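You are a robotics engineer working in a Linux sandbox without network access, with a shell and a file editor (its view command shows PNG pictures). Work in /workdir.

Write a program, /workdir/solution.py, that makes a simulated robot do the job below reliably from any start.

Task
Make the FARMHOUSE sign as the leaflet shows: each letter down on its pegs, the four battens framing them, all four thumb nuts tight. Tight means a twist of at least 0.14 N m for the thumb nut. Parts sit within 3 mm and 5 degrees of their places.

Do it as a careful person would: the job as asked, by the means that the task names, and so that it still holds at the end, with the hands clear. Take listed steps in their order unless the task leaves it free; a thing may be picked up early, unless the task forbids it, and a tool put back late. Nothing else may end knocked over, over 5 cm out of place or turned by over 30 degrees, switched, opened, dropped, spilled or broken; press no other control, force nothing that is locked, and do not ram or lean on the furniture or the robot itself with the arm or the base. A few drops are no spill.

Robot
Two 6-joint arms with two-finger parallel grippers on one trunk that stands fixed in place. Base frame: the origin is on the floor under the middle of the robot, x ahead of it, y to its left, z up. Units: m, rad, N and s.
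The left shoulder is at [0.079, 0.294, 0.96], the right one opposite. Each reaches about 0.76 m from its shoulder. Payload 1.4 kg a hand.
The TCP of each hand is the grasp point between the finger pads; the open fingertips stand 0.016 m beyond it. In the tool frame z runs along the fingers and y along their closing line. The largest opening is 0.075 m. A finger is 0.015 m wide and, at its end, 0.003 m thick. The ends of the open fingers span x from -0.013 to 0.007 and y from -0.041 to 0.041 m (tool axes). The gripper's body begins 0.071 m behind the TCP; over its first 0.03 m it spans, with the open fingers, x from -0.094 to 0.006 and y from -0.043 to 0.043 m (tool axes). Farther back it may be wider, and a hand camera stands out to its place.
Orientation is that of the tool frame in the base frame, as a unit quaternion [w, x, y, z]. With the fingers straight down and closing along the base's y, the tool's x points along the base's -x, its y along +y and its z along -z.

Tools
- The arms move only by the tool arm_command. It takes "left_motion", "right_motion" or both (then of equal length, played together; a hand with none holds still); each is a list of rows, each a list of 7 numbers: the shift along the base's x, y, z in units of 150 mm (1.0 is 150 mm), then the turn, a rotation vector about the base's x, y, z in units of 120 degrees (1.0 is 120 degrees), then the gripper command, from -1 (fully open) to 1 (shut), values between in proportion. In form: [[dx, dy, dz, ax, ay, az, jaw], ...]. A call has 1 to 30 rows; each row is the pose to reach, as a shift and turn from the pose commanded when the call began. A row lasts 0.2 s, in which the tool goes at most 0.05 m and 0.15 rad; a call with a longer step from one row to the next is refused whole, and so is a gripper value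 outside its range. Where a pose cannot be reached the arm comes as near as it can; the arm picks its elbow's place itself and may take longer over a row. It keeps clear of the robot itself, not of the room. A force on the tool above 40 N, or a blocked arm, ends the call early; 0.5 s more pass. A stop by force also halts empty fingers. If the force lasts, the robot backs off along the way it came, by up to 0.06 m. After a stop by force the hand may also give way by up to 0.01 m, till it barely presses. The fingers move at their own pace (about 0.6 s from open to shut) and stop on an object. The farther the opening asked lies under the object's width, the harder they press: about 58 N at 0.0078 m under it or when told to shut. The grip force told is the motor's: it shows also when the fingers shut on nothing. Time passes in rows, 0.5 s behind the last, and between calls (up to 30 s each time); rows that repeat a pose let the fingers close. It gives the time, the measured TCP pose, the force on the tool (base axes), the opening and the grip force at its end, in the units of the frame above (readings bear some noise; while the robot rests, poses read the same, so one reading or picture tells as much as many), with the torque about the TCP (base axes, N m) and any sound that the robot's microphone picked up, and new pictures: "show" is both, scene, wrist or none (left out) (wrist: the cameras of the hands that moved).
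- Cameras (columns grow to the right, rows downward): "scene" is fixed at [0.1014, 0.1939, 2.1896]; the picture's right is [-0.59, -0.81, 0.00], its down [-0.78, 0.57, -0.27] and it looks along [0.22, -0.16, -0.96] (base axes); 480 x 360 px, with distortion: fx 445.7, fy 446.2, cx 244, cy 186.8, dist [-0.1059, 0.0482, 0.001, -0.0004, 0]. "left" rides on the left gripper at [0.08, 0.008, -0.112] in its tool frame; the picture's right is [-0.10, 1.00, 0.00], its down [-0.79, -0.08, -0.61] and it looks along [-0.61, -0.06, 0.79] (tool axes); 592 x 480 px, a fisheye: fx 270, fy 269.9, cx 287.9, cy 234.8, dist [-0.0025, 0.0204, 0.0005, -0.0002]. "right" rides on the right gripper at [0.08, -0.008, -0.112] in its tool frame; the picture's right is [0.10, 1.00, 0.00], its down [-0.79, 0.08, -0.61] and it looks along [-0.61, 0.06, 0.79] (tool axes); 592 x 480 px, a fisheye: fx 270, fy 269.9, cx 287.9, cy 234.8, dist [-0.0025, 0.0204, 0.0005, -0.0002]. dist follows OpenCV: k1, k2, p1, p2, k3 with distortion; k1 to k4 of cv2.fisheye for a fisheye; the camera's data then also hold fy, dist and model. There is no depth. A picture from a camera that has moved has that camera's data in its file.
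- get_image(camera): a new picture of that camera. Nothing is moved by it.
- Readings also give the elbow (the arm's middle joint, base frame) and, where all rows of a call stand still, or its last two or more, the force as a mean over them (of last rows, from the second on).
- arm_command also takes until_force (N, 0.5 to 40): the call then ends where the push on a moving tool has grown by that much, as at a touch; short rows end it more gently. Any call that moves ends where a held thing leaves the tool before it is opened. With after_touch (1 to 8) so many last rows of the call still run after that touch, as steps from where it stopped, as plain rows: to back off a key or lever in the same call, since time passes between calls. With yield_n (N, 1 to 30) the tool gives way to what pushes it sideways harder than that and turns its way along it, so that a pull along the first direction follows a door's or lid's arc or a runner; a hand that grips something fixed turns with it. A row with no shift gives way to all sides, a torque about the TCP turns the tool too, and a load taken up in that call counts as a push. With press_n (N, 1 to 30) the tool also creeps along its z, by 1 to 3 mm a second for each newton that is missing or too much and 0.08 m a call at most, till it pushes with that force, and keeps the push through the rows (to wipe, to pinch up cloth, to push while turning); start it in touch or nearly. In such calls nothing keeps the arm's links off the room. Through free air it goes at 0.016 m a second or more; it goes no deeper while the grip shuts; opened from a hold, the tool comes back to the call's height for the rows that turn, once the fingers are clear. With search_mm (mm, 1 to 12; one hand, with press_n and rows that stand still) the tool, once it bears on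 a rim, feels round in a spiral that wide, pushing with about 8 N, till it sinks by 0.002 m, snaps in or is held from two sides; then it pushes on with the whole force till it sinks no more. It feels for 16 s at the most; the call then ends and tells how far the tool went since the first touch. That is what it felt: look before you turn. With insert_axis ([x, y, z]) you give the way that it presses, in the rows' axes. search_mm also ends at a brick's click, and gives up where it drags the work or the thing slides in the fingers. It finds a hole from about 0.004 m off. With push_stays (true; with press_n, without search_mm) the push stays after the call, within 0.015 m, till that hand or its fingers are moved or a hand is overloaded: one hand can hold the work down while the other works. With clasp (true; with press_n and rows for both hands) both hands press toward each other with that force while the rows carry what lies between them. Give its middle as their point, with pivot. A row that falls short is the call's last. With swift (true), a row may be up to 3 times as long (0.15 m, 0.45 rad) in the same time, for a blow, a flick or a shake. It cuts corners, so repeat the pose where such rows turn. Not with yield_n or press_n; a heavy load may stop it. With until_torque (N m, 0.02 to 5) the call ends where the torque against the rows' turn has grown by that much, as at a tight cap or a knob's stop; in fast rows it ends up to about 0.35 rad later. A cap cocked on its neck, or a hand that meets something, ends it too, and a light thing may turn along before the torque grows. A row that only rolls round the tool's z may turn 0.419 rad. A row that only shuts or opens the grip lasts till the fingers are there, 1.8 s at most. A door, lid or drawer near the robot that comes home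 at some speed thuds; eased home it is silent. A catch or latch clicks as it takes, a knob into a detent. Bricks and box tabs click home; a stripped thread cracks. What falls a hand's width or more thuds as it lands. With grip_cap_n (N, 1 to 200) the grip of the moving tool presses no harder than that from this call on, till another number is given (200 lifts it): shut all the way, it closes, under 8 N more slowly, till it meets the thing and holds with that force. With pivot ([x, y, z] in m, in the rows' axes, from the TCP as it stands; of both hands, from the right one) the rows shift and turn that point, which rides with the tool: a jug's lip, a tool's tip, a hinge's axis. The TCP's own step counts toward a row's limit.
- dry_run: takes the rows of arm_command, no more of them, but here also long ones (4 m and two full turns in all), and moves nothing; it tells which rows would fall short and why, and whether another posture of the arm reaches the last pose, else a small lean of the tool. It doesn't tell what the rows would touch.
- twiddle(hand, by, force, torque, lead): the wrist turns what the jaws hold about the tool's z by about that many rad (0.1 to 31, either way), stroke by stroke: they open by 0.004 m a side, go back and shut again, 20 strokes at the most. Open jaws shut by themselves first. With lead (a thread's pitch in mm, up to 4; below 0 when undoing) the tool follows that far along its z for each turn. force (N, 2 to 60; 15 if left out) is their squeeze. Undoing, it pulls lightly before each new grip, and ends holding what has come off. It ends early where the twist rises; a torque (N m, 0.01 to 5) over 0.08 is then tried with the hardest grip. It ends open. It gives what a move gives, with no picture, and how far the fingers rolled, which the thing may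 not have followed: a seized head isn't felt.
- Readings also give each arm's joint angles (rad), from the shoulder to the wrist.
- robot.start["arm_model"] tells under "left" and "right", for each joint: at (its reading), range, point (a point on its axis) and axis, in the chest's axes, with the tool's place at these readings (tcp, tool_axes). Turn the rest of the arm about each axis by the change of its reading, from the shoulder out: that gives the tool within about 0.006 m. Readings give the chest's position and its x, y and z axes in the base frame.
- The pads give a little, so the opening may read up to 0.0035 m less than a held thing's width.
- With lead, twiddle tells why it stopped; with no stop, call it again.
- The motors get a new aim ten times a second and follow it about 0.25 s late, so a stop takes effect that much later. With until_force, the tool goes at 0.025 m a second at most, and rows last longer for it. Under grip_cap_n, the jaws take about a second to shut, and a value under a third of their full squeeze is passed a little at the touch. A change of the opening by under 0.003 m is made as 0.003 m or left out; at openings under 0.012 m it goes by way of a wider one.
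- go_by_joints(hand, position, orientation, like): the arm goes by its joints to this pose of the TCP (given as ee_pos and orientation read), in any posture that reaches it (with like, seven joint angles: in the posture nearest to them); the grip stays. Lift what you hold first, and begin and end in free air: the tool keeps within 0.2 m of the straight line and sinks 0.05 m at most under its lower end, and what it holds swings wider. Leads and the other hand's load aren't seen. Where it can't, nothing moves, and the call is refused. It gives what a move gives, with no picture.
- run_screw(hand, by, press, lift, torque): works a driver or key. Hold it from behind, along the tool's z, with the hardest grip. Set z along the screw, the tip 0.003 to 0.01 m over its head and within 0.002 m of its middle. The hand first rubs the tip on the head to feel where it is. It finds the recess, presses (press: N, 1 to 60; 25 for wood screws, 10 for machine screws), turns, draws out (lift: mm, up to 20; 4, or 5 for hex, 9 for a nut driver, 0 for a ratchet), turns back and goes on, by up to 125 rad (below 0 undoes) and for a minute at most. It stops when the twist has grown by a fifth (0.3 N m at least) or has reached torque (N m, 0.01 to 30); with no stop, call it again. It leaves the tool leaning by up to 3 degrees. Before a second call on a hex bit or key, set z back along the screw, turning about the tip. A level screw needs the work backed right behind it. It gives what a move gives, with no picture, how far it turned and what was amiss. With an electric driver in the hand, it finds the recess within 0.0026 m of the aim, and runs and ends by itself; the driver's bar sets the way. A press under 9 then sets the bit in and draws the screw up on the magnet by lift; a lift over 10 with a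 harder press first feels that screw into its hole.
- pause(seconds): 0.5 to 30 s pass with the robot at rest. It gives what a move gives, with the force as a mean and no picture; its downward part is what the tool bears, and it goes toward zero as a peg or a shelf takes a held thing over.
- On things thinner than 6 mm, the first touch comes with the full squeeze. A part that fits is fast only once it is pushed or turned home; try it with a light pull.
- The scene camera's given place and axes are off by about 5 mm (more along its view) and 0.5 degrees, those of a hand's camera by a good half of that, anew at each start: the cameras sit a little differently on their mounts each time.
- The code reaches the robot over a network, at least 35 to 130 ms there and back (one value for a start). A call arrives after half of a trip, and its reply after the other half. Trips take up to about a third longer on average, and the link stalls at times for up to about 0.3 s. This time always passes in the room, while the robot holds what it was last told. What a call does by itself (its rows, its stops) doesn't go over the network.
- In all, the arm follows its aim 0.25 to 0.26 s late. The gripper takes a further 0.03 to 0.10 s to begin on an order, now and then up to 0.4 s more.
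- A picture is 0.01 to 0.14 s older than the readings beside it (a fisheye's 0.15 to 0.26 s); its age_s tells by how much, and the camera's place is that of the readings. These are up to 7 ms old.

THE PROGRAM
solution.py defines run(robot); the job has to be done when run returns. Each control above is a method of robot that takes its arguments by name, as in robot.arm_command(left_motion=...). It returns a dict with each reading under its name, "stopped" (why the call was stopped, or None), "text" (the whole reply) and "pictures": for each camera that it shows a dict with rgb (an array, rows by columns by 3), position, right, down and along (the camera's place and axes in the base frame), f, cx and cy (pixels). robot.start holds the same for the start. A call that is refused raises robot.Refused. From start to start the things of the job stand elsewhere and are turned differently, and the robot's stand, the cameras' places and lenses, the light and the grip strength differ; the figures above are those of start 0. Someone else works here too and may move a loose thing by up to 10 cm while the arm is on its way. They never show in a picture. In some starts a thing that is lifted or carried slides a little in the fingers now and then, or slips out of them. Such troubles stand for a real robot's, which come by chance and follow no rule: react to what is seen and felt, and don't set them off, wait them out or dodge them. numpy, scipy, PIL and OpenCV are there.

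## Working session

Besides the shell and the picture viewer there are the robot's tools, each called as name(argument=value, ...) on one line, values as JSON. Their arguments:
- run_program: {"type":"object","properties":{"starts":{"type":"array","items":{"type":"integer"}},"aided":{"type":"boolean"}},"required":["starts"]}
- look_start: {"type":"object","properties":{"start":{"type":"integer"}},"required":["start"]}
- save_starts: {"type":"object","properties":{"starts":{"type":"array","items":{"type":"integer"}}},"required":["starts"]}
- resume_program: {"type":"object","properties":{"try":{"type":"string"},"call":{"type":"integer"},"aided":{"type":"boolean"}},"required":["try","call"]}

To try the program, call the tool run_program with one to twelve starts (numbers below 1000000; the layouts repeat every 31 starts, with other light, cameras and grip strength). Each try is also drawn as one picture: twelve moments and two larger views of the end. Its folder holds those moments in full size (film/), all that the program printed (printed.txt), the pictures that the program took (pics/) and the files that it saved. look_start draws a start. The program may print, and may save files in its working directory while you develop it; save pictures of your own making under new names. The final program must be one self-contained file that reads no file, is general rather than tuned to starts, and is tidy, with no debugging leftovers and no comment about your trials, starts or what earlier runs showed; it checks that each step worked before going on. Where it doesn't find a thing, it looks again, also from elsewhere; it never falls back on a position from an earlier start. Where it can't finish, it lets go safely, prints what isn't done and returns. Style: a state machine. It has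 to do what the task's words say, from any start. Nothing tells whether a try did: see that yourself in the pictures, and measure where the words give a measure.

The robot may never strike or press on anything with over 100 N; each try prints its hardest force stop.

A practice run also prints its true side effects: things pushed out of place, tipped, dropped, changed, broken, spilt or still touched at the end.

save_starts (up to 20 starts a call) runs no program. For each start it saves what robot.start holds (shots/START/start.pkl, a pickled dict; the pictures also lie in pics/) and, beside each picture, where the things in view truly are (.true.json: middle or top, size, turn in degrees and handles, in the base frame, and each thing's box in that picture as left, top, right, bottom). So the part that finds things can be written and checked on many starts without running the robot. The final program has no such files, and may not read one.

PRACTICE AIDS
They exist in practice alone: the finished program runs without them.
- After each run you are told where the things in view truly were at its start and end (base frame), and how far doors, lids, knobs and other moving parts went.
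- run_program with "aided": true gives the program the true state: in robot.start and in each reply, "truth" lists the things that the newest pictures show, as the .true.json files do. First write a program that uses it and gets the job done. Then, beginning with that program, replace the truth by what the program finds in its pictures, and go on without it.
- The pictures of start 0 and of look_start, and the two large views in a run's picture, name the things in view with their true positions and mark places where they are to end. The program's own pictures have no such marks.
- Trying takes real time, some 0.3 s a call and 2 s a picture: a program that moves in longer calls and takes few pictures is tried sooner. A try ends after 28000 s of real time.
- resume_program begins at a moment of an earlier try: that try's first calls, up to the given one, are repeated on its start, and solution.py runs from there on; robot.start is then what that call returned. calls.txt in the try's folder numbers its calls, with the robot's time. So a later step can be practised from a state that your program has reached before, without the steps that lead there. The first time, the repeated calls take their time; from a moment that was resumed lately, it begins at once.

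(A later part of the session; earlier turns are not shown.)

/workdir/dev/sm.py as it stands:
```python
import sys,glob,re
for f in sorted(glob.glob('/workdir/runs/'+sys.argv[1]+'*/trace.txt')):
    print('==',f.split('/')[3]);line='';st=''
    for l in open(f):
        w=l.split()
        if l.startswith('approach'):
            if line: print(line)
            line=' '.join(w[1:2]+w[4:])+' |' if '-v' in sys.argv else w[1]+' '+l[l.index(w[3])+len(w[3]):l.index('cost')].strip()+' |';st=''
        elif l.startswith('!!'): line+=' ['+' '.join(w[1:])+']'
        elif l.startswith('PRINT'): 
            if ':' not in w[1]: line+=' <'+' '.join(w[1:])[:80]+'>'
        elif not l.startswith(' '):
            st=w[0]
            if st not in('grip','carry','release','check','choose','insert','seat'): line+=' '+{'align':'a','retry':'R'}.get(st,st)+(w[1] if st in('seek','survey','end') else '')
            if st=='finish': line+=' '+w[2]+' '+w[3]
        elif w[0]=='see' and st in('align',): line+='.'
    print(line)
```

run_program(starts=[64,65,67,71,74,75,76,79,82,85,88,89])

```text
start 64: the program ran to its end; ended at 1459 s after 897 calls; force stops 0; side effects: none; picture: runs/030_start64/film.png
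truly, at the start (base frame, m): short batten middle [0.402, 0.307, 0.747], turned 138.0 degrees; tin f letter middle [0.288, 0.349, 0.746], turned -155.0 degrees; tin a letter middle [0.253, 0.142, 0.746], turned 24.0 degrees; long batten middle [0.575, -0.039, 0.747], turned -93.0 degrees; tin r letter middle [0.292, 0.249, 0.746], turned -87.0 degrees; tin h letter middle [0.263, 0.02, 0.746], turned -25.0 degrees; short batten middle [0.336, -0.51, 0.747], turned 46.0 degrees; tin o letter middle [0.266, -0.253, 0.746], turned -69.0 degrees; tin u letter middle [0.292, -0.415, 0.746], turned -93.0 degrees; long batten middle [0.524, -0.073, 0.747], turned -90.0 degrees; tin s letter middle [0.292, -0.166, 0.746], turned -86.0 degrees; tin e letter middle [0.444, -0.449, 0.746], turned 58.0 degrees; tin m letter middle [0.292, -0.083, 0.746], turned -92.0 degrees; thumb nut middle [0.752, 0.183, 0.739], turned -154.0 degrees; thumb nut middle [0.669, -0.432, 0.739], turned 63.0 degrees; thumb nut middle [0.621, 0.293, 0.739], turned -105.0 degrees
truly, at the end (base frame, m): short batten middle [0.414, 0.208, 0.757], turned -180.0 degrees; tin f letter middle [0.414, 0.157, 0.756], turned -90.0 degrees; tin a letter middle [0.414, 0.097, 0.756], turned -90.0 degrees; long batten middle [0.471, -0.083, 0.757], turned -90.0 degrees; tin r letter middle [0.414, 0.038, 0.756], turned -90.0 degrees; tin h letter middle [0.414, -0.083, 0.756], turned -90.0 degrees; short batten middle [0.414, -0.373, 0.757], turned 0.0 degrees; tin o letter middle [0.414, -0.143, 0.756], turned -89.0 degrees; tin u letter middle [0.414, -0.203, 0.756], turned -89.0 degrees; long batten middle [0.357, -0.083, 0.757], turned -90.0 degrees; tin s letter middle [0.414, -0.262, 0.756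], turned -90.0 degrees; tin e letter middle [0.414, -0.323, 0.756], turned -90.0 degrees; tin m letter middle [0.414, -0.023, 0.756], turned -90.0 degrees; thumb nut middle [0.471, 0.208, 0.775], turned -108.0 degrees; thumb nut middle [0.471, -0.372, 0.775], turned 95.0 degrees; thumb nut middle [0.357, 0.207, 0.775], turned -63.0 degrees

start 65: the program ran to its end; ended at 1771 s after 1037 calls; force stops 1, the hardest at 40 N; side effects: none; picture: runs/030_start65/film.png
truly, at the start (base frame, m): short batten middle [0.5, 0.415, 0.744], turned 13.0 degrees; tin f letter middle [0.342, 0.133, 0.746], turned -88.0 degrees; tin a letter middle [0.341, 0.245, 0.746], turned -128.0 degrees; long batten middle [0.624, 0.043, 0.747], turned -90.0 degrees; tin r letter middle [0.375, 0.381, 0.746], turned -104.0 degrees; tin h letter middle [0.342, 0.05, 0.746], turned -85.0 degrees; short batten middle [0.474, -0.364, 0.747], turned -6.0 degrees; tin o letter middle [0.303, -0.237, 0.746], turned -139.0 degrees; tin u letter middle [0.317, -0.38, 0.746], turned 123.0 degrees; long batten middle [0.684, -0.115, 0.739], turned 89.0 degrees; tin s letter middle [0.342, -0.116, 0.746], turned -86.0 degrees; tin e letter middle [0.426, -0.444, 0.746], turned 79.0 degrees; tin m letter middle [0.349, -0.027, 0.746], turned -83.0 degrees; thumb nut middle [0.706, 0.317, 0.739], turned 134.0 degrees; thumb nut middle [0.589, -0.369, 0.747], turned -96.0 degrees; thumb nut middle [0.497, 0.321, 0.747], turned 52.0 degrees
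truly, at the end (base frame, m): short batten middle [0.466, 0.258, 0.757], turned 1.0 degrees; tin f letter middle [0.466, 0.208, 0.756], turned -89.0 degrees; tin a letter middle [0.466, 0.148, 0.756], turned -90.0 degrees; long batten middle [0.525, -0.031, 0.757], turned -90.0 degrees; tin r letter middle [0.467, 0.088, 0.756], turned -90.0 degrees; tin h letter middle [0.468, -0.032, 0.756], turned -89.0 degrees; short batten middle [0.469, -0.322, 0.757], turned 0.0 degrees; tin o letter middle [0.468, -0.092, 0.756], turned -89.0 degrees; tin u letter middle [0.469, -0.152, 0.756], turned -89.0 degrees; long batten middle [0.41, -0.032, 0.757], turned 90.0 degrees; tin s letter middle [0.468, -0.212, 0.756], turned -89.0 degrees; tin e letter middle [0.469, -0.271, 0.756], turned -90.0 degrees; tin m letter middle [0.468, 0.028, 0.756], turned -89.0 degrees; thumb nut middle [0.523, 0.259, 0.775], turned 177.0 degrees; thumb nut middle [0.412, -0.322, 0.775], turned -82.0 degrees; thumb nut middle [0.409, 0.258, 0.775], turned 68.0 degrees

start 67: the program ran to its end; ended at 956 s after 745 calls; force stops 0; side effects: none; picture: runs/030_start67/film.png
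truly, at the start (base frame, m): short batten middle [0.572, 0.448, 0.747], turned -89.0 degrees; tin f letter middle [0.352, 0.171, 0.747], turned 71.0 degrees; tin a letter middle [0.418, 0.437, 0.746], turned -55.0 degrees; long batten middle [0.674, 0.007, 0.747], turned -90.0 degrees; tin r letter middle [0.392, 0.349, 0.746], turned -87.0 degrees; tin h letter middle [0.392, 0.1, 0.746], turned -85.0 degrees; short batten middle [0.38, -0.399, 0.747], turned -154.0 degrees; tin o letter middle [0.387, -0.319, 0.746], turned -100.0 degrees; tin u letter middle [0.526, -0.421, 0.744], turned 108.0 degrees; long batten middle [0.624, 0.027, 0.747], turned -90.0 degrees; tin s letter middle [0.392, -0.066, 0.746], turned -86.0 degrees; tin e letter middle [0.392, -0.232, 0.746], turned -88.0 degrees; tin m letter middle [0.392, 0.017, 0.746], turned -92.0 degrees; thumb nut middle [0.744, 0.373, 0.739], turned -71.0 degrees; thumb nut middle [0.775, -0.31, 0.739], turned 63.0 degrees; thumb nut middle [0.51, 0.425, 0.747], turned -91.0 degrees
truly, at the end (base frame, m): short batten middle [0.516, 0.305, 0.757], turned 180.0 degrees; tin f letter middle [0.516, 0.255, 0.756], turned -90.0 degrees; tin a letter middle [0.516, 0.196, 0.756], turned -90.0 degrees; long batten middle [0.707, 0.015, 0.74], turned -90.0 degrees; tin r letter middle [0.516, 0.136, 0.756], turned -90.0 degrees; tin h letter middle [0.517, 0.016, 0.756], turned -90.0 degrees; short batten middle [0.517, -0.275, 0.757], turned -180.0 degrees; tin o letter middle [0.517, -0.045, 0.756], turned -91.0 degrees; tin u letter middle [0.518, -0.105, 0.756], turned -90.0 degrees; long batten middle [0.46, 0.015, 0.757], turned -90.0 degrees; tin s letter middle [0.517, -0.165, 0.756], turned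 90.0 degrees; tin e letter middle [0.517, -0.225, 0.756], turned -90.0 degrees; tin m letter middle [0.517, 0.076, 0.756], turned -89.0 degrees; thumb nut middle [0.744, 0.373, 0.739], turned -71.0 degrees; thumb nut middle [0.775, -0.31, 0.739], turned 63.0 degrees; thumb nut middle [0.51, 0.425, 0.747], turned -91.0 degrees

start 71: the program ran to its end; ended at 739 s after 528 calls; force stops 1, the hardest at 40 N; side effects: none; picture: runs/030_start71/film.png
truly, at the start (base frame, m): short batten middle [0.374, 0.329, 0.747], turned 107.0 degrees; tin f letter middle [0.36, 0.138, 0.746], turned -51.0 degrees; tin a letter middle [0.392, 0.216, 0.746], turned -94.0 degrees; long batten middle [0.674, -0.043, 0.747], turned -90.0 degrees; tin r letter middle [0.522, 0.383, 0.746], turned -135.0 degrees; tin h letter middle [0.392, 0.05, 0.746], turned -85.0 degrees; short batten middle [0.621, -0.477, 0.746], turned 71.0 degrees; tin o letter middle [0.366, -0.197, 0.746], turned 129.0 degrees; tin u letter middle [0.38, -0.273, 0.746], turned -99.0 degrees; long batten middle [0.717, -0.126, 0.739], turned -91.0 degrees; tin s letter middle [0.392, -0.116, 0.746], turned -86.0 degrees; tin e letter middle [0.472, -0.46, 0.746], turned 138.0 degrees; tin m letter middle [0.373, -0.041, 0.746], turned 107.0 degrees; thumb nut middle [0.779, 0.274, 0.739], turned -52.0 degrees; thumb nut middle [0.614, -0.341, 0.747], turned 2.0 degrees; thumb nut middle [0.467, 0.319, 0.747], turned 166.0 degrees
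truly, at the end (base frame, m): short batten middle [0.517, 0.257, 0.757], turned -180.0 degrees; tin f letter middle [0.517, 0.207, 0.756], turned -90.0 degrees; tin a letter middle [0.517, 0.147, 0.756], turned -90.0 degrees; long batten middle [0.46, -0.033, 0.757], turned -90.0 degrees; tin r letter middle [0.517, 0.087, 0.756], turned -90.0 degrees; tin h letter middle [0.518, -0.033, 0.756], turned -90.0 degrees; short batten middle [0.517, -0.324, 0.757], turned 0.0 degrees; tin o letter middle [0.517, -0.093, 0.756], turned 91.0 degrees; tin u letter middle [0.517, -0.153, 0.756], turned -89.0 degrees; long batten middle [0.717, -0.126, 0.739], turned -91.0 degrees; tin s letter middle [0.517, -0.213, 0.756], turned -90.0 degrees; tin e letter middle [0.517, -0.273, 0.756], turned -90.0 degrees; tin m letter middle [0.517, 0.027, 0.756], turned -90.0 degrees; thumb nut middle [0.779, 0.274, 0.739], turned -52.0 degrees; thumb nut middle [0.614, -0.341, 0.747], turned 2.0 degrees; thumb nut middle [0.467, 0.319, 0.747], turned 166.0 degrees

start 74: the program ran to its end; ended at 1061 s after 850 calls; force stops 0; side effects: none; picture: runs/030_start74/film.png
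truly, at the start (base frame, m): short batten middle [0.402, 0.364, 0.745], turned -102.0 degrees; tin f letter middle [0.35, 0.241, 0.746], turned -151.0 degrees; tin a letter middle [0.323, 0.115, 0.746], turned 179.0 degrees; long batten middle [0.624, -0.093, 0.747], turned -90.0 degrees; tin r letter middle [0.55, 0.33, 0.746], turned 53.0 degrees; tin h letter middle [0.313, -0.012, 0.746], turned 98.0 degrees; short batten middle [0.442, -0.518, 0.746], turned -98.0 degrees; tin o letter middle [0.342, -0.268, 0.746], turned -94.0 degrees; tin u letter middle [0.324, -0.481, 0.746], turned 106.0 degrees; long batten middle [0.574, -0.073, 0.747], turned -90.0 degrees; tin s letter middle [0.323, -0.192, 0.746], turned -175.0 degrees; tin e letter middle [0.304, -0.335, 0.746], turned -76.0 degrees; tin m letter middle [0.342, -0.083, 0.746], turned -92.0 degrees; thumb nut middle [0.724, 0.183, 0.739], turned -109.0 degrees; thumb nut middle [0.677, -0.448, 0.739], turned -168.0 degrees; thumb nut middle [0.441, 0.252, 0.747], turned 9.0 degrees
truly, at the end (base frame, m): short batten middle [0.468, 0.208, 0.757], turned -180.0 degrees; tin f letter middle [0.467, 0.157, 0.756], turned -90.0 degrees; tin a letter middle [0.467, 0.097, 0.756], turned -90.0 degrees; long batten middle [0.658, -0.098, 0.74], turned -90.0 degrees; tin r letter middle [0.467, 0.038, 0.756], turned -90.0 degrees; tin h letter middle [0.468, -0.083, 0.756], turned 90.0 degrees; short batten middle [0.469, -0.373, 0.757], turned 0.0 degrees; tin o letter middle [0.468, -0.143, 0.756], turned -90.0 degrees; tin u letter middle [0.468, -0.202, 0.756], turned -90.0 degrees; long batten middle [0.411, -0.083, 0.757], turned -90.0 degrees; tin s letter middle [0.468, -0.263, 0.756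], turned 90.0 degrees; tin e letter middle [0.468, -0.322, 0.756], turned -90.0 degrees; tin m letter middle [0.468, -0.022, 0.756], turned -90.0 degrees; thumb nut middle [0.724, 0.183, 0.739], turned -109.0 degrees; thumb nut middle [0.677, -0.448, 0.739], turned -168.0 degrees; thumb nut middle [0.441, 0.252, 0.747], turned 9.0 degrees

start 75: the program ran to its end; ended at 1961 s after 1119 calls; force stops 0; side effects: none; picture: runs/030_start75/film.png
truly, at the start (base frame, m): short batten middle [0.472, 0.229, 0.747], turned 20.0 degrees; tin f letter middle [0.324, -0.018, 0.746], turned -73.0 degrees; tin a letter middle [0.296, 0.066, 0.745], turned 1.0 degrees; long batten middle [0.624, -0.193, 0.747], turned -90.0 degrees; tin r letter middle [0.346, 0.201, 0.746], turned 76.0 degrees; tin h letter middle [0.342, -0.1, 0.746], turned -85.0 degrees; short batten middle [0.509, -0.589, 0.747], turned 124.0 degrees; tin o letter middle [0.33, -0.357, 0.746], turned 77.0 degrees; tin u letter middle [0.393, -0.599, 0.746], turned -51.0 degrees; long batten middle [0.67, -0.149, 0.739], turned -91.0 degrees; tin s letter middle [0.31, -0.272, 0.746], turned -20.0 degrees; tin e letter middle [0.328, -0.43, 0.746], turned 94.0 degrees; tin m letter middle [0.342, -0.183, 0.746], turned -92.0 degrees; thumb nut middle [0.568, 0.169, 0.747], turned -90.0 degrees; thumb nut middle [0.748, -0.477, 0.739], turned -107.0 degrees; thumb nut middle [0.451, 0.16, 0.747], turned -116.0 degrees
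truly, at the end (base frame, m): short batten middle [0.477, 0.109, 0.757], turned -2.0 degrees; tin f letter middle [0.475, 0.06, 0.756], turned -92.0 degrees; tin a letter middle [0.473, 0.0, 0.756], turned -92.0 degrees; long batten middle [0.41, -0.179, 0.757], turned -92.0 degrees; tin r letter middle [0.472, -0.06, 0.756], turned -92.0 degrees; tin h letter middle [0.468, -0.18, 0.756], turned -92.0 degrees; short batten middle [0.459, -0.47, 0.757], turned 178.0 degrees; tin o letter middle [0.466, -0.24, 0.756], turned 88.0 degrees; tin u letter middle [0.464, -0.301, 0.756], turned -92.0 degrees; long batten middle [0.524, -0.182, 0.758], turned -92.0 degrees; tin s letter middle [0.462, -0.361, 0.756], turned -92.0 degrees; tin e letter middle [0.46, -0.42, 0.756], turned -92.0 degrees; tin m letter middle [0.469, -0.12, 0.756], turned -92.0 degrees; thumb nut middle [0.534, 0.108, 0.775], turned -86.0 degrees; thumb nut middle [0.516, -0.472, 0.776], turned -59.0 degrees; thumb nut middle [0.42, 0.111, 0.775], turned -157.0 degrees

start 76: the program ran to its end; ended at 1387 s after 871 calls; force stops 0; side effects: none; picture: runs/030_start76/film.png
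truly, at the start (base frame, m): short batten middle [0.481, 0.377, 0.747], turned -66.0 degrees; tin f letter middle [0.384, 0.388, 0.746], turned 70.0 degrees; tin a letter middle [0.31, 0.309, 0.746], turned -1.0 degrees; long batten middle [0.572, 0.026, 0.747], turned 91.0 degrees; tin r letter middle [0.286, 0.393, 0.746], turned -116.0 degrees; tin h letter middle [0.292, 0.05, 0.746], turned -85.0 degrees; short batten middle [0.35, -0.483, 0.739], turned -172.0 degrees; tin o letter middle [0.243, -0.189, 0.744], turned 172.0 degrees; tin u letter middle [0.299, -0.354, 0.746], turned -120.0 degrees; long batten middle [0.524, -0.023, 0.747], turned -90.0 degrees; tin s letter middle [0.292, -0.116, 0.746], turned -86.0 degrees; tin e letter middle [0.292, -0.282, 0.746], turned -88.0 degrees; tin m letter middle [0.292, -0.033, 0.746], turned -92.0 degrees; thumb nut middle [0.644, 0.332, 0.739], turned 177.0 degrees; thumb nut middle [0.488, -0.392, 0.747], turned -70.0 degrees; thumb nut middle [0.561, 0.432, 0.739], turned -171.0 degrees
truly, at the end (base frame, m): short batten middle [0.413, 0.257, 0.757], turned 0.0 degrees; tin f letter middle [0.413, 0.207, 0.756], turned -90.0 degrees; tin a letter middle [0.412, 0.147, 0.756], turned -91.0 degrees; long batten middle [0.468, -0.033, 0.757], turned 90.0 degrees; tin r letter middle [0.412, 0.087, 0.756], turned -90.0 degrees; tin h letter middle [0.411, -0.033, 0.756], turned -90.0 degrees; short batten middle [0.409, -0.323, 0.757], turned 180.0 degrees; tin o letter middle [0.411, -0.093, 0.756], turned 90.0 degrees; tin u letter middle [0.411, -0.153, 0.756], turned -90.0 degrees; long batten middle [0.354, -0.033, 0.757], turned -90.0 degrees; tin s letter middle [0.411, -0.213, 0.756], turned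 -90.0 degrees; tin e letter middle [0.411, -0.273, 0.756], turned -90.0 degrees; tin m letter middle [0.412, 0.027, 0.756], turned -90.0 degrees; thumb nut middle [0.356, 0.257, 0.775], turned 138.0 degrees; thumb nut middle [0.353, -0.323, 0.775], turned 18.0 degrees; thumb nut middle [0.47, 0.257, 0.775], turned 32.0 degrees

start 79: the program ran to its end; ended at 1801 s after 1086 calls; force stops 0; side effects: none; picture: runs/030_start79/film.png
truly, at the start (base frame, m): short batten middle [0.467, 0.315, 0.747], turned 0.0 degrees; tin f letter middle [0.342, 0.133, 0.746], turned -88.0 degrees; tin a letter middle [0.475, 0.413, 0.742], turned 64.0 degrees; long batten middle [0.624, -0.043, 0.747], turned -90.0 degrees; tin r letter middle [0.333, 0.358, 0.746], turned 100.0 degrees; tin h letter middle [0.342, 0.05, 0.746], turned -85.0 degrees; short batten middle [0.607, -0.441, 0.747], turned 51.0 degrees; tin o letter middle [0.343, -0.102, 0.746], turned 179.0 degrees; tin u letter middle [0.322, -0.351, 0.746], turned -2.0 degrees; long batten middle [0.574, -0.023, 0.747], turned -90.0 degrees; tin s letter middle [0.355, -0.436, 0.746], turned 17.0 degrees; tin e letter middle [0.342, -0.282, 0.746], turned -88.0 degrees; tin m letter middle [0.326, -0.023, 0.746], turned -9.0 degrees; thumb nut middle [0.637, 0.313, 0.747], turned -135.0 degrees; thumb nut middle [0.73, -0.284, 0.739], turned -39.0 degrees; thumb nut middle [0.575, 0.438, 0.741], turned 157.0 degrees
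truly, at the end (base frame, m): short batten middle [0.466, 0.257, 0.757], turned 0.0 degrees; tin f letter middle [0.466, 0.206, 0.756], turned -90.0 degrees; tin a letter middle [0.466, 0.146, 0.756], turned -90.0 degrees; long batten middle [0.523, -0.034, 0.757], turned -90.0 degrees; tin r letter middle [0.466, 0.086, 0.756], turned -90.0 degrees; tin h letter middle [0.466, -0.034, 0.756], turned -90.0 degrees; short batten middle [0.465, -0.324, 0.757], turned 0.0 degrees; tin o letter middle [0.465, -0.094, 0.756], turned 90.0 degrees; tin u letter middle [0.465, -0.154, 0.756], turned -90.0 degrees; long batten middle [0.408, -0.033, 0.757], turned -90.0 degrees; tin s letter middle [0.465, -0.214, 0.756], turned -90.0 degrees; tin e letter middle [0.465, -0.273, 0.756], turned -90.0 degrees; tin m letter middle [0.466, 0.026, 0.756], turned -90.0 degrees; thumb nut middle [0.409, 0.256, 0.775], turned 177.0 degrees; thumb nut middle [0.522, -0.324, 0.775], turned -70.0 degrees; thumb nut middle [0.523, 0.256, 0.775], turned 61.0 degrees

start 82: the program ran to its end; ended at 2173 s after 1312 calls; force stops 0; side effects: none; picture: runs/030_start82/film.png
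truly, at the start (base frame, m): short batten middle [0.647, 0.336, 0.746], turned 57.0 degrees; tin f letter middle [0.342, 0.083, 0.746], turned -88.0 degrees; tin a letter middle [0.324, 0.304, 0.746], turned 47.0 degrees; long batten middle [0.624, -0.093, 0.747], turned -90.0 degrees; tin r letter middle [0.411, 0.274, 0.746], turned 86.0 degrees; tin h letter middle [0.35, -0.011, 0.746], turned -171.0 degrees; short batten middle [0.562, -0.532, 0.745], turned -91.0 degrees; tin o letter middle [0.348, -0.262, 0.746], turned 161.0 degrees; tin u letter middle [0.358, -0.479, 0.746], turned 69.0 degrees; long batten middle [0.574, -0.073, 0.747], turned -90.0 degrees; tin s letter middle [0.342, -0.166, 0.746], turned -86.0 degrees; tin e letter middle [0.348, -0.368, 0.746], turned 28.0 degrees; tin m letter middle [0.342, -0.083, 0.746], turned -92.0 degrees; thumb nut middle [0.668, 0.156, 0.739], turned 61.0 degrees; thumb nut middle [0.672, -0.13, 0.739], turned 147.0 degrees; thumb nut middle [0.491, 0.328, 0.747], turned -131.0 degrees
truly, at the end (base frame, m): short batten middle [0.467, 0.207, 0.757], turned -1.0 degrees; tin f letter middle [0.465, 0.158, 0.756], turned -91.0 degrees; tin a letter middle [0.464, 0.098, 0.756], turned -91.0 degrees; long batten middle [0.517, -0.083, 0.757], turned -91.0 degrees; tin r letter middle [0.463, 0.038, 0.756], turned -91.0 degrees; tin h letter middle [0.461, -0.083, 0.756], turned 89.0 degrees; short batten middle [0.455, -0.372, 0.757], turned -1.0 degrees; tin o letter middle [0.46, -0.143, 0.756], turned 89.0 degrees; tin u letter middle [0.459, -0.203, 0.756], turned -91.0 degrees; long batten middle [0.404, -0.082, 0.757], turned -91.0 degrees; tin s letter middle [0.457, -0.262, 0.756], turned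 -91.0 degrees; tin e letter middle [0.457, -0.322, 0.756], turned -92.0 degrees; tin m letter middle [0.462, -0.023, 0.756], turned -91.0 degrees; thumb nut middle [0.523, 0.207, 0.775], turned 73.0 degrees; thumb nut middle [0.513, -0.373, 0.775], turned -19.0 degrees; thumb nut middle [0.409, 0.209, 0.775], turned -84.0 degrees

start 85: the program ran to its end; ended at 2236 s after 1328 calls; force stops 0; side effects: none; picture: runs/030_start85/film.png
truly, at the start (base frame, m): short batten middle [0.517, 0.365, 0.747], turned 0.0 degrees; tin f letter middle [0.335, 0.19, 0.743], turned 179.0 degrees; tin a letter middle [0.409, 0.428, 0.746], turned -72.0 degrees; long batten middle [0.638, 0.086, 0.747], turned 91.0 degrees; tin r letter middle [0.63, 0.447, 0.746], turned -44.0 degrees; tin h letter middle [0.369, 0.276, 0.746], turned -58.0 degrees; short batten middle [0.62, -0.431, 0.745], turned -122.0 degrees; tin o letter middle [0.352, -0.374, 0.746], turned -167.0 degrees; tin u letter middle [0.372, -0.286, 0.746], turned 14.0 degrees; long batten middle [0.619, 0.027, 0.747], turned -89.0 degrees; tin s letter middle [0.36, -0.076, 0.746], turned 112.0 degrees; tin e letter middle [0.442, -0.388, 0.746], turned -78.0 degrees; tin m letter middle [0.392, 0.017, 0.746], turned -92.0 degrees; thumb nut middle [0.786, 0.239, 0.739], turned -52.0 degrees; thumb nut middle [0.732, -0.289, 0.739], turned 105.0 degrees; thumb nut middle [0.524, 0.436, 0.747], turned -166.0 degrees
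truly, at the end (base frame, m): short batten middle [0.512, 0.306, 0.757], turned -2.0 degrees; tin f letter middle [0.511, 0.256, 0.756], turned -92.0 degrees; tin a letter middle [0.51, 0.196, 0.756], turned -92.0 degrees; long batten middle [0.561, 0.014, 0.757], turned 88.0 degrees; tin r letter middle [0.508, 0.136, 0.756], turned -92.0 degrees; tin h letter middle [0.504, 0.016, 0.756], turned -91.0 degrees; short batten middle [0.495, -0.274, 0.757], turned 178.0 degrees; tin o letter middle [0.502, -0.044, 0.756], turned 89.0 degrees; tin u letter middle [0.501, -0.104, 0.756], turned -91.0 degrees; long batten middle [0.447, 0.018, 0.757], turned -92.0 degrees; tin s letter middle [0.499, -0.163, 0.756], turned 88.0 degrees; tin e letter middle [0.498, -0.224, 0.756], turned -92.0 degrees; tin m letter middle [0.506, 0.076, 0.756], turned -92.0 degrees; thumb nut middle [0.569, 0.304, 0.775], turned -48.0 degrees; thumb nut middle [0.553, -0.275, 0.775], turned 139.0 degrees; thumb nut middle [0.455, 0.308, 0.775], turned 80.0 degrees

start 88: the program ran to its end; ended at 1705 s after 1291 calls; force stops 0; side effects: none; picture: runs/030_start88/film.png
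truly, at the start (base frame, m): short batten middle [0.417, 0.215, 0.747], turned 0.0 degrees; tin f letter middle [0.295, 0.015, 0.746], turned -84.0 degrees; tin a letter middle [0.435, 0.295, 0.746], turned 31.0 degrees; long batten middle [0.574, -0.143, 0.747], turned -90.0 degrees; tin r letter middle [0.277, 0.295, 0.746], turned 101.0 degrees; tin h letter middle [0.276, 0.18, 0.746], turned 106.0 degrees; short batten middle [0.509, -0.583, 0.745], turned -100.0 degrees; tin o letter middle [0.292, -0.394, 0.746], turned -138.0 degrees; tin u letter middle [0.442, -0.479, 0.746], turned -101.0 degrees; long batten middle [0.524, -0.123, 0.747], turned -90.0 degrees; tin s letter middle [0.286, -0.296, 0.746], turned -120.0 degrees; tin e letter middle [0.357, -0.565, 0.746], turned 25.0 degrees; tin m letter middle [0.292, -0.133, 0.746], turned -92.0 degrees; thumb nut middle [0.624, 0.067, 0.739], turned 161.0 degrees; thumb nut middle [0.701, -0.42, 0.739], turned -118.0 degrees; thumb nut middle [0.581, 0.338, 0.739], turned 22.0 degrees
truly, at the end (base frame, m): short batten middle [0.412, 0.162, 0.757], turned 1.0 degrees; tin f letter middle [0.412, 0.112, 0.756], turned -90.0 degrees; tin a letter middle [0.413, 0.052, 0.756], turned -90.0 degrees; long batten middle [0.361, -0.129, 0.757], turned -89.0 degrees; tin r letter middle [0.414, -0.008, 0.756], turned -89.0 degrees; tin h letter middle [0.417, -0.129, 0.756], turned 91.0 degrees; short batten middle [0.423, -0.419, 0.757], turned 1.0 degrees; tin o letter middle [0.418, -0.188, 0.756], turned -88.0 degrees; tin u letter middle [0.419, -0.248, 0.756], turned -88.0 degrees; long batten middle [0.521, -0.119, 0.748], turned -90.0 degrees; tin s letter middle [0.42, -0.308, 0.756], turned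 -89.0 degrees; tin e letter middle [0.421, -0.368, 0.756], turned -89.0 degrees; tin m letter middle [0.416, -0.068, 0.756], turned -88.0 degrees; thumb nut middle [0.624, 0.067, 0.739], turned 161.0 degrees; thumb nut middle [0.701, -0.42, 0.739], turned -118.0 degrees; thumb nut middle [0.581, 0.338, 0.739], turned 22.0 degrees

start 89: the program ran to its end; ended at 1452 s after 916 calls; force stops 0; side effects: none; picture: runs/030_start89/film.png
truly, at the start (base frame, m): short batten middle [0.467, 0.265, 0.747], turned 0.0 degrees; tin f letter middle [0.472, 0.337, 0.746], turned -145.0 degrees; tin a letter middle [0.34, 0.189, 0.746], turned -174.0 degrees; long batten middle [0.624, -0.093, 0.747], turned -90.0 degrees; tin r letter middle [0.318, 0.278, 0.746], turned -132.0 degrees; tin h letter middle [0.342, 0.0, 0.746], turned -85.0 degrees; short batten middle [0.48, -0.492, 0.747], turned 166.0 degrees; tin o letter middle [0.31, -0.319, 0.746], turned -140.0 degrees; tin u letter middle [0.31, -0.408, 0.746], turned -52.0 degrees; long batten middle [0.574, -0.073, 0.747], turned -90.0 degrees; tin s letter middle [0.342, -0.166, 0.746], turned -86.0 degrees; tin e letter middle [0.361, -0.518, 0.745], turned 74.0 degrees; tin m letter middle [0.342, -0.083, 0.746], turned -92.0 degrees; thumb nut middle [0.685, -0.056, 0.739], turned 112.0 degrees; thumb nut middle [0.601, -0.421, 0.747], turned 81.0 degrees; thumb nut middle [0.555, 0.341, 0.747], turned 25.0 degrees
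truly, at the end (base frame, m): short batten middle [0.464, 0.206, 0.757], turned 0.0 degrees; tin f letter middle [0.464, 0.156, 0.756], turned -90.0 degrees; tin a letter middle [0.464, 0.096, 0.756], turned -90.0 degrees; long batten middle [0.521, -0.084, 0.757], turned -90.0 degrees; tin r letter middle [0.464, 0.036, 0.756], turned -90.0 degrees; tin h letter middle [0.463, -0.084, 0.756], turned -90.0 degrees; short batten middle [0.462, -0.374, 0.757], turned -180.0 degrees; tin o letter middle [0.463, -0.144, 0.756], turned -90.0 degrees; tin u letter middle [0.463, -0.204, 0.756], turned -90.0 degrees; long batten middle [0.406, -0.084, 0.757], turned -90.0 degrees; tin s letter middle [0.463, -0.264, 0.756], turned -90.0 degrees; tin e letter middle [0.463, -0.323, 0.756], turned -90.0 degrees; tin m letter middle [0.463, -0.024, 0.756], turned -90.0 degrees; thumb nut middle [0.521, 0.206, 0.775], turned 20.0 degrees; thumb nut middle [0.405, -0.374, 0.775], turned 104.0 degrees; thumb nut middle [0.407, 0.206, 0.775], turned 54.0 degrees
```

```bash
cd /workdir; python3 dev/sm.py 030 | cut -c1-420 | grep -v "^[0-9]* [A-Z] | a\.\+ \(vet \)*vet$"
```

```text
== 030_start64
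 wake calibrate survey26 vet
130 R | a..... R a.... vet
171 U | a.... R a.. vet
309 short batten | a... vet
335 short batten | a.. vet
363 long batten | a.... R a...... vet
410 long batten | a.... R a........ choose_nut inspect choose_nut vet choose_nut vet choose_nut vet choose_nut vet choose_nut vet choose_nut vet choose_nut vet choose_nut vet choose_nut vet choose_nut vet choose_nut vet choose_nut vet
480 thumb nut | a.. engage start_thread run_down choose_nut inspect choose_nut vet
519 thumb nut stop | lay_down choose_nut inspect choose_nut vet
550 thumb nut stop | lay_down choose_nut inspect choose_nut vet
576 thumb nut | a... engage start_thread run_down choose_nut inspect choose_nut vet
617 thumb nut stop | lay_down choose_nut inspect choose_nut vet
647 thumb nut | a...... engage start_thread run_down choose_nut drag [Trouble the thumb nut lies otherwise than planned 689] recover let_go choose_nut drag seek699 choose_nut inspect choose_nut vet
708 thumb nut stop | lay_down choose_nut inspect choose_nut vet
734 thumb nut | a... engage start_thread run_down tighten tighten tighten tighten [Trouble the move ended early: out of reach 830] recover let_go tighten tighten tighten tighten tighten tighten finish t1455 rt3561 <The sign is finished.> end897
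== 030_start65
 wake calibrate survey26 vet
136 R | a.... R a.. vet
274 U stop | lay_down vet vet vet vet
300 U | a... seek324 survey324 seek371 survey371 vet
398 short batten | a.. R a... vet
432 short batten | a...... vet
468 long batten | [Trouble the fingers missed the long batten 480] recover let_go vet
494 long batten | [Trouble the move ended early: stopped in row 1 (left hand): the force on the tool passed its limit at 40 N (the readings are from after the stop); the commanded pose is now the measured one 506] recover let_go vet
524 long batten | [Trouble the long batten lies otherwise than planned 531] recover let_go vet
541 long batten | a........ R a........ doubt seek590 vet
601 long batten | [Trouble the long batten lies otherwise than planned 606] recover let_go vet
616 long batten | a.............. R a............ choose_nut inspect choose_nut vet
689 thumb nut | a.. engage start_thread run_down [Trouble the move ended early: out of reach 711] recover let_go choose_nut inspect choose_nut vet
729 thumb nut | a.... engage start_thread run_down choose_nut inspect choose_nut vet
769 thumb nut | a.... engage start_thread run_down choose_nut inspect choose_nut vet
810 thumb nut stop | lay_down choose_nut inspect choose_nut vet
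835 thumb nut | a.. engage start_thread run_down tighten [Trouble the move ended early: out of reach 912] recover let_go tighten tighten tighten tighten tighten tighten tighten tighten tighten finish t1768 rt4528 <The sign is finished.> end1037
== 030_start67
 wake calibrate survey26 vet
173 A | a. [Lost the A does not show where it should be 184] recover put_back let_go seek190 vet
299 U stop | lay_down vet
348 short batten | a... vet
373 short batten | a.. vet
402 long batten | a........ R a...... R a.... R a.... vet
479 long batten | a.............. R a.............. R a.............. R a.............. R a.............. R a.............. R a.......... R a...... R [Trouble the long batten does not go onto its pins 674] recover put_back let_go seek683 survey691 vet
710 long batten | [Trouble the long batten sits otherwise in the fingers than planned 725] recover put_back let_go seek734 doubt seek738 doubt seek740 doubt seek742 doubt finish t951 rt2620 <Not done: long batten, thumb nut, thumb nut, thumb nut, thumb nut> end745
== 030_start71
 wake calibrate survey27 vet
131 U | a.. R a... R a.. vet
227 F | a... R a... vet
289 M stop | lay_down vet
313 M | a..... R a... vet
353 short batten | a..... R a... R a..... vet
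406 short batten | a..... seek434 survey434 vet
452 long batten | [Trouble the move ended early: stopped in row 1 (left hand): the force on the tool passed its limit at 40 N (the readings are from after the stop); the commanded pose is now the measured one 465] recover let_go vet
483 long batten | a........ doubt seek518 doubt seek521 doubt seek523 doubt seek525 doubt finish t734 rt1665 <Not done: long batten, thumb nut, thumb nut, thumb nut, thumb nut> end528
== 030_start74
 wake calibrate survey26 vet
257 A | [Trouble the move ended early: out of reach 258] recover let_go vet
290 U stop | lay_down vet vet vet
346 short batten | a.. R a.. vet
377 short batten | a... vet
408 long batten | a.... R a........ vet
463 long batten | a.... R a........ R a.... R a........ R a........ R a............ R a.... R a...... R [Trouble the long batten does not go onto its pins 598] recover put_back let_go seek607 vet
620 long batten | [Trouble the fingers missed the long batten 632] recover let_go vet
646 long batten | [Lost the long batten does not show where it should be 649] recover let_go seek651 vet
664 long batten | a.......... R a...... R a.... R a............ R a............ R a........ R a.............. R a........ R [Trouble the long batten does not go onto its pins 832] recover put_back let_go seek841 doubt seek845 doubt seek847 doubt finish t1055 rt2929 <Not done: long batten, thumb nut, thumb nut, thumb nut, thumb nut> end850
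== 030_start75
 wake calibrate survey25 vet
112 O | [Lost the O does not show where it should be 115] recover let_go seek116 vet
122 O | a... R a.. R a.... vet
252 F | a.... R a... R a...... R a.... R a.. vet
376 short batten | a.. vet
400 short batten | a.. vet
428 long batten | [Lost the long batten does not show where it should be 437] recover let_go seek439 vet
451 long batten | a...... vet
492 long batten | a...... choose_nut inspect choose_nut vet
534 thumb nut | a.. engage start_thread run_down choose_nut inspect choose_nut vet
569 thumb nut | a... engage start_thread run_down choose_nut inspect choose_nut vet
614 thumb nut stop | lay_down choose_nut inspect choose_nut vet
643 thumb nut | a..... engage start_thread run_down choose_nut drag seek687 choose_nut inspect choose_nut vet
700 thumb nut stop | lay_down choose_nut inspect choose_nut vet
726 thumb nut | a... engage start_thread run_down tighten tighten [Trouble the move ended early: stopped in row 21 (left hand): the held thing left the tool; the commanded pose is now the measured one 799] recover let_go tighten [Trouble the move ended early: stopped in row 21 (left hand): the held thing left the tool; the commanded pose is now the measured one 810] recover let_go tighten [Trouble the move ended earl
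== 030_start76
 wake calibrate survey26 vet
54 H | a....... R a... R a..... vet vet vet vet
336 short batten | a... R a.. vet
368 short batten | a... vet
398 long batten | a...... vet
435 long batten | a........ R a.............. R a.. R a........ choose_nut inspect choose_nut vet
524 thumb nut | a... engage start_thread run_down choose_nut inspect choose_nut vet
562 thumb nut | a... engage start_thread run_down choose_nut inspect choose_nut vet
602 thumb nut stop | lay_down choose_nut inspect choose_nut vet
628 thumb nut | a.. engage start_thread run_down choose_nut inspect choose_nut vet
667 thumb nut stop | lay_down choose_nut inspect choose_nut vet
701 thumb nut stop | lay_down choose_nut inspect choose_nut vet
728 thumb nut | a.. engage start_thread run_down tighten tighten tighten tighten tighten tighten tighten tighten tighten finish t1383 rt3704 <The sign is finished.> end871
== 030_start79
 wake calibrate survey26 vet
55 H | a.... R a.... vet
281 E | a... R a.. seek310 survey310 seek358 survey358 vet
385 short batten | a... R a.... R a...... R a...... R a.. R a.... R a... R a... R [Trouble the short batten does not go onto its pins 483] recover put_back let_go seek489 vet
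495 short batten | a..... R a... vet
534 short batten | a.. vet
562 long batten | a...... R a.... R a........ R a.... vet
643 long batten | a.... choose_nut inspect choose_nut vet
686 thumb nut stop | lay_down choose_nut inspect choose_nut vet
718 thumb nut | a.. engage start_thread run_down choose_nut inspect choose_nut vet
757 thumb nut | a... engage start_thread run_down choose_nut inspect choose_nut vet
798 thumb nut stop | lay_down choose_nut inspect choose_nut vet choose_nut vet
840 thumb nut stop | lay_down choose_nut inspect choose_nut vet
868 thumb nut stop | lay_down choose_nut inspect choose_nut vet
894 thumb nut | a.. engage start_thread run_down choose_nut inspect choose_nut vet
931 thumb nut | a..... engage start_thread run_down tighten tighten tighten tighten tighten tighten tighten tighten tighten finish t1798 rt4753 <The sign is finished.> end1086
== 030_start82
 wake calibrate survey26 vet
167 A | [Trouble the move ended early: stopped in row 19 (left hand): the held thing left the tool; the commanded pose is now the measured one 178] recover let_go seek180 vet
277 E | a....... R a....... [Trouble the E is not down on its place 327] recover let_go vet
332 E | a...... R a... vet vet
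377 U stop | lay_down vet
439 short batten | [Trouble the fingers missed the short batten 449] recover let_go vet
456 short batten | a....... vet
493 short batten | a... vet
523 long batten | a.......... vet
566 long batten | [Trouble the fingers missed the long batten 578] recover let_go vet
592 long batten | [Lost the long batten does not show where it should be 596] recover let_go seek598 vet
609 long batten | [Trouble the long batten lies otherwise than planned 616] recover let_go vet
626 long batten | a........ R a...... choose_nut inspect choose_nut vet
695 thumb nut | a..... engage start_thread run_down choose_nut inspect choose_nut vet
748 thumb nut | a... engage start_thread run_down choose_nut inspect choose_nut vet
790 thumb nut stop | lay_down choose_nut inspect choose_nut vet
816 thumb nut | a...... engage start_thread run_down choose_nut inspect choose_nut seek857 choose_nut inspect choose_nut vet
866 thumb nut stop | lay_down choose_nut inspect choose_nut vet
894 thumb nut | a...... engage start_thread run_down tighten tighten tighten [Trouble the move ended early: stopped in row 1 (right hand): the held thing left the tool; the commanded pose is now the measured one 987] recover let_go tighten [Trouble the move ended early: stopped in row 25 (right hand): the held thing left the tool; the commanded pose is now the measured one 998] recover let_go tighten [Trouble the mov
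1211 thumb nut stop | [Lost the thumb nut does not show where it should be 1214] recover let_go seek1215 survey1221 choose_nut inspect [Lost the thumb nut does not show where it should be 1265] recover let_go seek1266 survey1273 choose_nut inspect choose_nut vet
1307 thumb nut stop | [Lost the thumb nut does not show where it should be 1310] recover let_go finish t2168 rt5163 <Not done: thumb nut> end1312
== 030_start85
 wake calibrate survey26 vet
115 O | a... [Lost the O does not show where it should be 131] recover put_back let_go seek137 vet
304 E | a.. seek324 survey324 vet
354 short batten | a....... vet
387 short batten | a... seek410 survey410 vet
430 long batten | [Trouble the fingers missed the long batten 442] recover let_go vet
456 long batten | a........ R a........ R a........ R a............ vet
551 long batten | [Lost the long batten does not show where it should be 554] recover let_go seek556 vet
571 long batten | a.............. R a.............. R a.............. R a.......... [Lost the long batten does not show where it should be 673] recover put_back let_go seek682 vet
698 long batten | a.............. choose_nut inspect choose_nut vet
750 thumb nut | a.. engage R a... engage R a.. engage R a... engage R a... engage R a.... engage R a.. engage R a.. engage R [Trouble the thumb nut does not go onto its pins 835] recover put_back let_go seek841 choose_nut inspect choose_nut vet
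851 thumb nut | a.. engage start_thread run_down choose_nut inspect choose_nut seek888 choose_nut inspect choose_nut vet
900 thumb nut | a.... engage start_thread run_down choose_nut drag seek941 choose_nut drag seek950 choose_nut inspect choose_nut vet
962 thumb nut stop | lay_down choose_nut inspect choose_nut vet
989 thumb nut stop | lay_down choose_nut inspect choose_nut vet
1016 thumb nut | a.. engage start_thread run_down choose_nut inspect choose_nut vet
1053 thumb nut | a... engage start_thread run_down tighten tighten tighten tighten [Lost the thumb nut does not show where it should be 1175] recover let_go seek1178 survey1185 choose_nut inspect choose_nut seek1207 choose_nut inspect choose_nut seek1222 survey1228 choose_nut inspect [Lost the thumb nut does not show where it should be 1254] recover let_go seek1255 survey1262 choose_nut inspect choose_nut seek1278 ch
1316 thumb nut stop | [Trouble the fingers missed the thumb nut 1324] recover let_go finish t2232 rt5849 <Not done: thumb nut> end1328
== 030_start88
 wake calibrate survey26 vet
131 R | a... R a....... vet
200 A | [Trouble the move ended early: stopped in row 11 (left hand): the held thing left the tool; the commanded pose is now the measured one 211] recover let_go seek213 vet
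313 E | a....... R a..... vet
364 short batten | a.. vet
391 short batten | a.... vet
423 long batten | a.............. R a.............. R a.............. R a.............. R a.............. R a.............. R a.............. R a.............. R [Trouble the long batten does not go onto its pins 632] recover put_back let_go seek641 survey648 vet
683 long batten | [Lost the long batten does not show where it should be 698] recover put_back let_go seek707 vet
718 long batten | [Lost the long batten does not show where it should be 722] recover let_go seek724 survey733 seek781 survey781 seek831 survey831 vet
852 long batten | a.............. R a.............. R a.............. R a.............. R a.............. R a.............. R a.............. R a.............. R [Trouble the long batten does not go onto its pins 1061] recover put_back let_go seek1070 vet
1082 long batten | [Lost the long batten does not show where it should be 1087] recover let_go seek1089 vet
1100 long batten | a.............. R a.............. R a.............. R a.............. R a.......... doubt seek1234 survey1243 finish t1700 rt4714 <Not done: long batten, thumb nut, thumb nut, thumb nut, thumb nut> end1291
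== 030_start89
 wake calibrate survey26 vet
263 E | a.. seek285 survey285 vet
295 short batten | a.... vet
324 short batten | a.. vet
353 long batten | a.......... vet
396 long batten | a.............. R a...... R a.......... R a.......... choose_nut inspect choose_nut vet
501 thumb nut | a.... engage start_thread run_down choose_nut inspect choose_nut vet
542 thumb nut | a.. engage start_thread run_down choose_nut inspect choose_nut vet
579 thumb nut stop | lay_down choose_nut inspect choose_nut vet
613 thumb nut stop | lay_down choose_nut inspect choose_nut vet
639 thumb nut | a... engage start_thread run_down choose_nut inspect choose_nut vet
681 thumb nut stop | lay_down choose_nut inspect choose_nut vet choose_nut vet choose_nut vet choose_nut vet choose_nut vet choose_nut vet choose_nut vet choose_nut vet choose_nut vet choose_nut vet choose_nut vet choose_nut vet choose_nut vet choose_nut vet choose_nut vet choose_nut vet choose_nut vet choose_nut vet choose_nut vet choose_nut vet choose_nut vet choose_nut vet choose_nut vet choose_nut vet choose_nut 
743 thumb nut stop | lay_down choose_nut inspect choose_nut vet
771 thumb nut | a... engage start_thread run_down tighten tighten tighten tighten tighten tighten tighten tighten tighten finish t1449 rt3592 <The sign is finished.> end916
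```

```bash
cd /workdir; t(){ awk -v a=$2 -v b=$3 '/^[a-z_]+ [0-9]+ t/{n=$2} n>=a&&n<=b' runs/030_start$1/trace.txt | cut -c1-${4:-150}; }; t 67 479 560 | grep -v "^  see" ; echo; t 74 463 530| grep -v "^  see"
```

```text
approach 479 t630 rt1403 long batten  cost7.1 at(15,153,-1) yaw0 tilt0 left w20 o36 p9 l24 right w20 o36 p27 l-24
    fit long batten 0.82/160 (1.6,4.8,-1.8) tilt0.4
    fit long batten 0.86/129 (-4.9,0.9,-0.4) tilt0.8
    fit long batten 0.95/155 (-3.2,0.3,-0.8) tilt0.1
    fit long batten 0.89/133 (-5.6,2.6,-3.4) tilt3.7
grip 488 t643 rt1433 
carry 491 t649 rt1460 
    fit long batten 0.96/77 (2.2,5.8,-10.0) tilt26.7
    fit long batten 0.99/99 (1.7,2.2,-5.8) tilt21.2
align 495 t654 rt1474 
    fit long batten 0.96/79 (-0.5,0.9,45.8) tilt1.0
    fit long batten 0.96/96 (-0.5,-2.9,40.1) tilt2.9
    fit long batten 0.99/82 (-0.9,-1.0,22.8) tilt1.8
    fit long batten 0.94/95 (-1.5,-2.9,17.9) tilt2.4
    fit long batten 0.98/81 (0.7,-1.0,22.2) tilt1.5
    fit long batten 0.92/93 (1.2,-3.1,19.0) tilt2.4
    fit long batten 1.00/82 (0.4,-0.2,22.8) tilt2.3
    fit long batten 0.95/96 (0.7,-1.6,20.0) tilt2.3
    fit long batten 0.96/79 (-0.9,-1.0,22.7) tilt1.9
    fit long batten 0.93/94 (-0.6,-1.9,19.0) tilt2.8
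    fit long batten 1.00/82 (-0.8,-1.4,22.3) tilt2.1
    fit long batten 0.89/90 (-0.3,-2.6,19.0) tilt2.6
    fit long batten 0.99/82 (0.1,-1.1,21.7) tilt2.3
    fit long batten 0.91/92 (0.5,-2.3,19.7) tilt2.7
insert 515 t666 rt1528 
    move 516 (-0.2,1.0,-10.1) F[1.9, 0.4, 7.2] (-0.2,-0.0,-1.9) F[-4.5, -0.6, 2.9]
retry 518 t676 rt1572 
align 519 t677 rt1581 
    fit long batten 0.93/70 (0.9,-0.5,8.8) tilt1.5
    fit long batten 0.98/97 (0.8,-4.3,18.9) tilt1.8
    fit long batten 0.93/67 (0.7,-0.0,9.7) tilt0.9
    fit long batten 0.93/93 (0.6,-0.3,18.7) tilt1.2
    fit long batten 0.96/70 (0.7,-0.1,9.4) tilt0.9
    fit long batten 0.92/93 (0.6,-0.3,18.7) tilt1.1
    fit long batten 0.95/69 (0.8,0.0,9.8) tilt0.7
    fit long batten 0.98/98 (1.3,-3.7,19.3) tilt2.0
    fit long batten 0.93/67 (1.0,-0.2,9.6) tilt1.0
    fit long batten 0.95/98 (1.0,-3.4,20.7) tilt1.3
    fit long batten 0.87/73 (-4.9,-0.7,8.0) tilt2.4
    fit long batten 0.94/97 (0.8,-3.3,20.8) tilt1.2
    fit long batten 0.96/77 (0.2,-0.2,10.2) tilt1.0
    fit long batten 0.94/94 (0.9,-3.1,20.8) tilt2.3
insert 539 t688 rt1668 
    move 540 (1.5,-0.2,-2.0) F[-8.8, 0.9, 2.8]
retry 542 t698 rt1715 
align 543 t699 rt1723 
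    fit long batten 0.94/68 (0.4,0.1,10.3) tilt0.9
    fit long batten 0.94/96 (0.9,-2.4,19.0) tilt1.7
    fit long batten 0.94/67 (0.8,-0.2,9.8) tilt1.0
    fit long batten 0.92/95 (0.6,-2.3,18.6) tilt0.8
    fit long batten 0.94/68 (1.0,-0.0,9.3) tilt0.8
    fit long batten 0.94/98 (0.9,-2.4,19.1) tilt1.1
    fit long batten 0.96/69 (1.0,-0.3,9.0) tilt1.1
    fit long batten 0.91/99 (1.0,-3.7,18.8) tilt0.7
    fit long batten 0.93/67 (1.0,-0.3,9.1) tilt1.0
    fit long batten 0.88/96 (0.9,-3.6,19.1) tilt0.9
    fit long batten 0.89/76 (-4.9,-0.9,8.1) tilt2.8
    fit long batten 0.91/93 (0.9,-3.5,19.4) tilt0.9
    fit long batten 0.93/67 (0.7,-0.4,9.8) tilt1.4
    fit long batten 0.92/93 (0.7,-3.4,19.6) tilt1.1

approach 463 t568 rt1233 long batten  cost2.1 at(15,154,-1) yaw0 tilt0 left w20 o36 p29 l12 right w20 o36 p10 l-12
    fit long batten 0.90/133 (0.7,4.5,0.5) tilt0.6
    fit long batten 0.99/158 (-5.2,1.3,0.0) tilt0.9
    fit long batten 0.98/145 (-3.8,0.2,0.1) tilt0.7
    fit long batten 0.94/137 (-3.2,-0.1,-0.3) tilt0.9
grip 472 t580 rt1260 
carry 474 t583 rt1272 
    fit long batten 1.00/81 (-0.1,0.4,-2.3) tilt11.1
    fit long batten 0.97/71 (0.2,0.5,1.1) tilt13.1
align 478 t587 rt1282 
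    fit long batten 0.81/67 (0.4,-2.6,43.6) tilt2.5
    fit long batten 0.86/63 (1.0,-1.6,44.4) tilt0.6
    fit long batten 0.99/81 (0.4,0.2,23.5) tilt2.0
    fit long batten 0.93/68 (0.5,-0.2,23.0) tilt0.6
insert 483 t591 rt1297 
    move 484 (0.2,0.5,-10.2) F[1.1, -1.1, 4.4] (0.6,-0.9,-10.1) F[-0.9, -0.2, 5.4]
seat 484 t593 rt1305 
    move 485 (-0.5,0.6,8.7) F[7.0, 0.5, 4.9] (-0.2,0.1,3.8) F[3.6, -1.4, 0.2]
    move 486 (0.9,-0.7,-1.7) F[2.1, -0.9, -4.3]
    move 488 (-0.0,-0.2,7.1) F[-5.4, 0.2, 11.4]
    move 489 (-0.5,0.5,-0.0) F[2.6, -0.7, -3.2]
    move 491 (-0.4,-0.7,6.8) F[-1.3, 0.5, 11.3]
retry 491 t610 rt1387 
align 492 t613 rt1394 
    fit long batten 0.88/71 (-0.1,-2.1,24.5) tilt1.4
    fit long batten 0.92/68 (0.3,-1.5,23.5) tilt0.4
    fit long batten 0.96/78 (-0.4,-1.0,23.0) tilt1.8
    fit long batten 0.90/66 (0.1,-1.3,23.5) tilt0.3
    fit long batten 0.97/78 (-0.4,0.4,21.9) tilt1.6
    fit long batten 0.94/68 (0.1,-0.6,22.9) tilt0.2
    fit long batten 0.98/79 (-2.2,0.0,22.4) tilt1.7
    fit long batten 1.00/72 (-1.9,0.8,22.1) tilt0.2
insert 503 t618 rt1419 
    move 504 (-0.1,-0.8,-2.1) F[-3.0, -0.6, 7.9] (0.7,0.1,-1.6) F[-1.3, -0.1, 9.0]
retry 506 t627 rt1455 
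align 507 t629 rt1461 
    fit long batten 0.99/79 (-0.7,0.1,25.7) tilt0.9
    fit long batten 1.00/72 (-0.4,-0.1,26.0) tilt0.3
    fit long batten 0.93/74 (-0.3,-1.8,23.8) tilt1.5
    fit long batten 0.97/69 (0.1,-1.9,23.4) tilt0.4
insert 512 t631 rt1471 
    move 513 (1.7,-1.1,-1.1) F[-2.6, 0.5, 7.6] (0.8,0.6,-0.7) F[2.3, -0.2, 8.6]
retry 515 t640 rt1511 
align 516 t642 rt1517 
    fit long batten 0.99/79 (-0.6,-3.3,22.5) tilt0.9
    fit long batten 0.99/70 (0.0,-3.3,23.0) tilt0.4
    fit long batten 0.94/75 (-0.4,-3.1,22.3) tilt1.4
    fit long batten 1.00/72 (-0.2,-1.6,21.7) tilt0.2
    fit long batten 0.99/80 (0.0,-0.8,21.7) tilt1.6
    fit long batten 1.00/72 (0.5,0.3,21.3) tilt0.6
    fit long batten 0.96/78 (0.3,-0.8,22.1) tilt2.1
    fit long batten 0.99/70 (0.5,0.1,21.6) tilt0.6
insert 527 t647 rt1540 
    move 528 (0.8,-1.1,-2.8) F[1.0, -0.1, 9.7] (-0.7,-0.4,-9.1) F[0.7, 0.1, 5.4]
retry 530 t656 rt1580 
```

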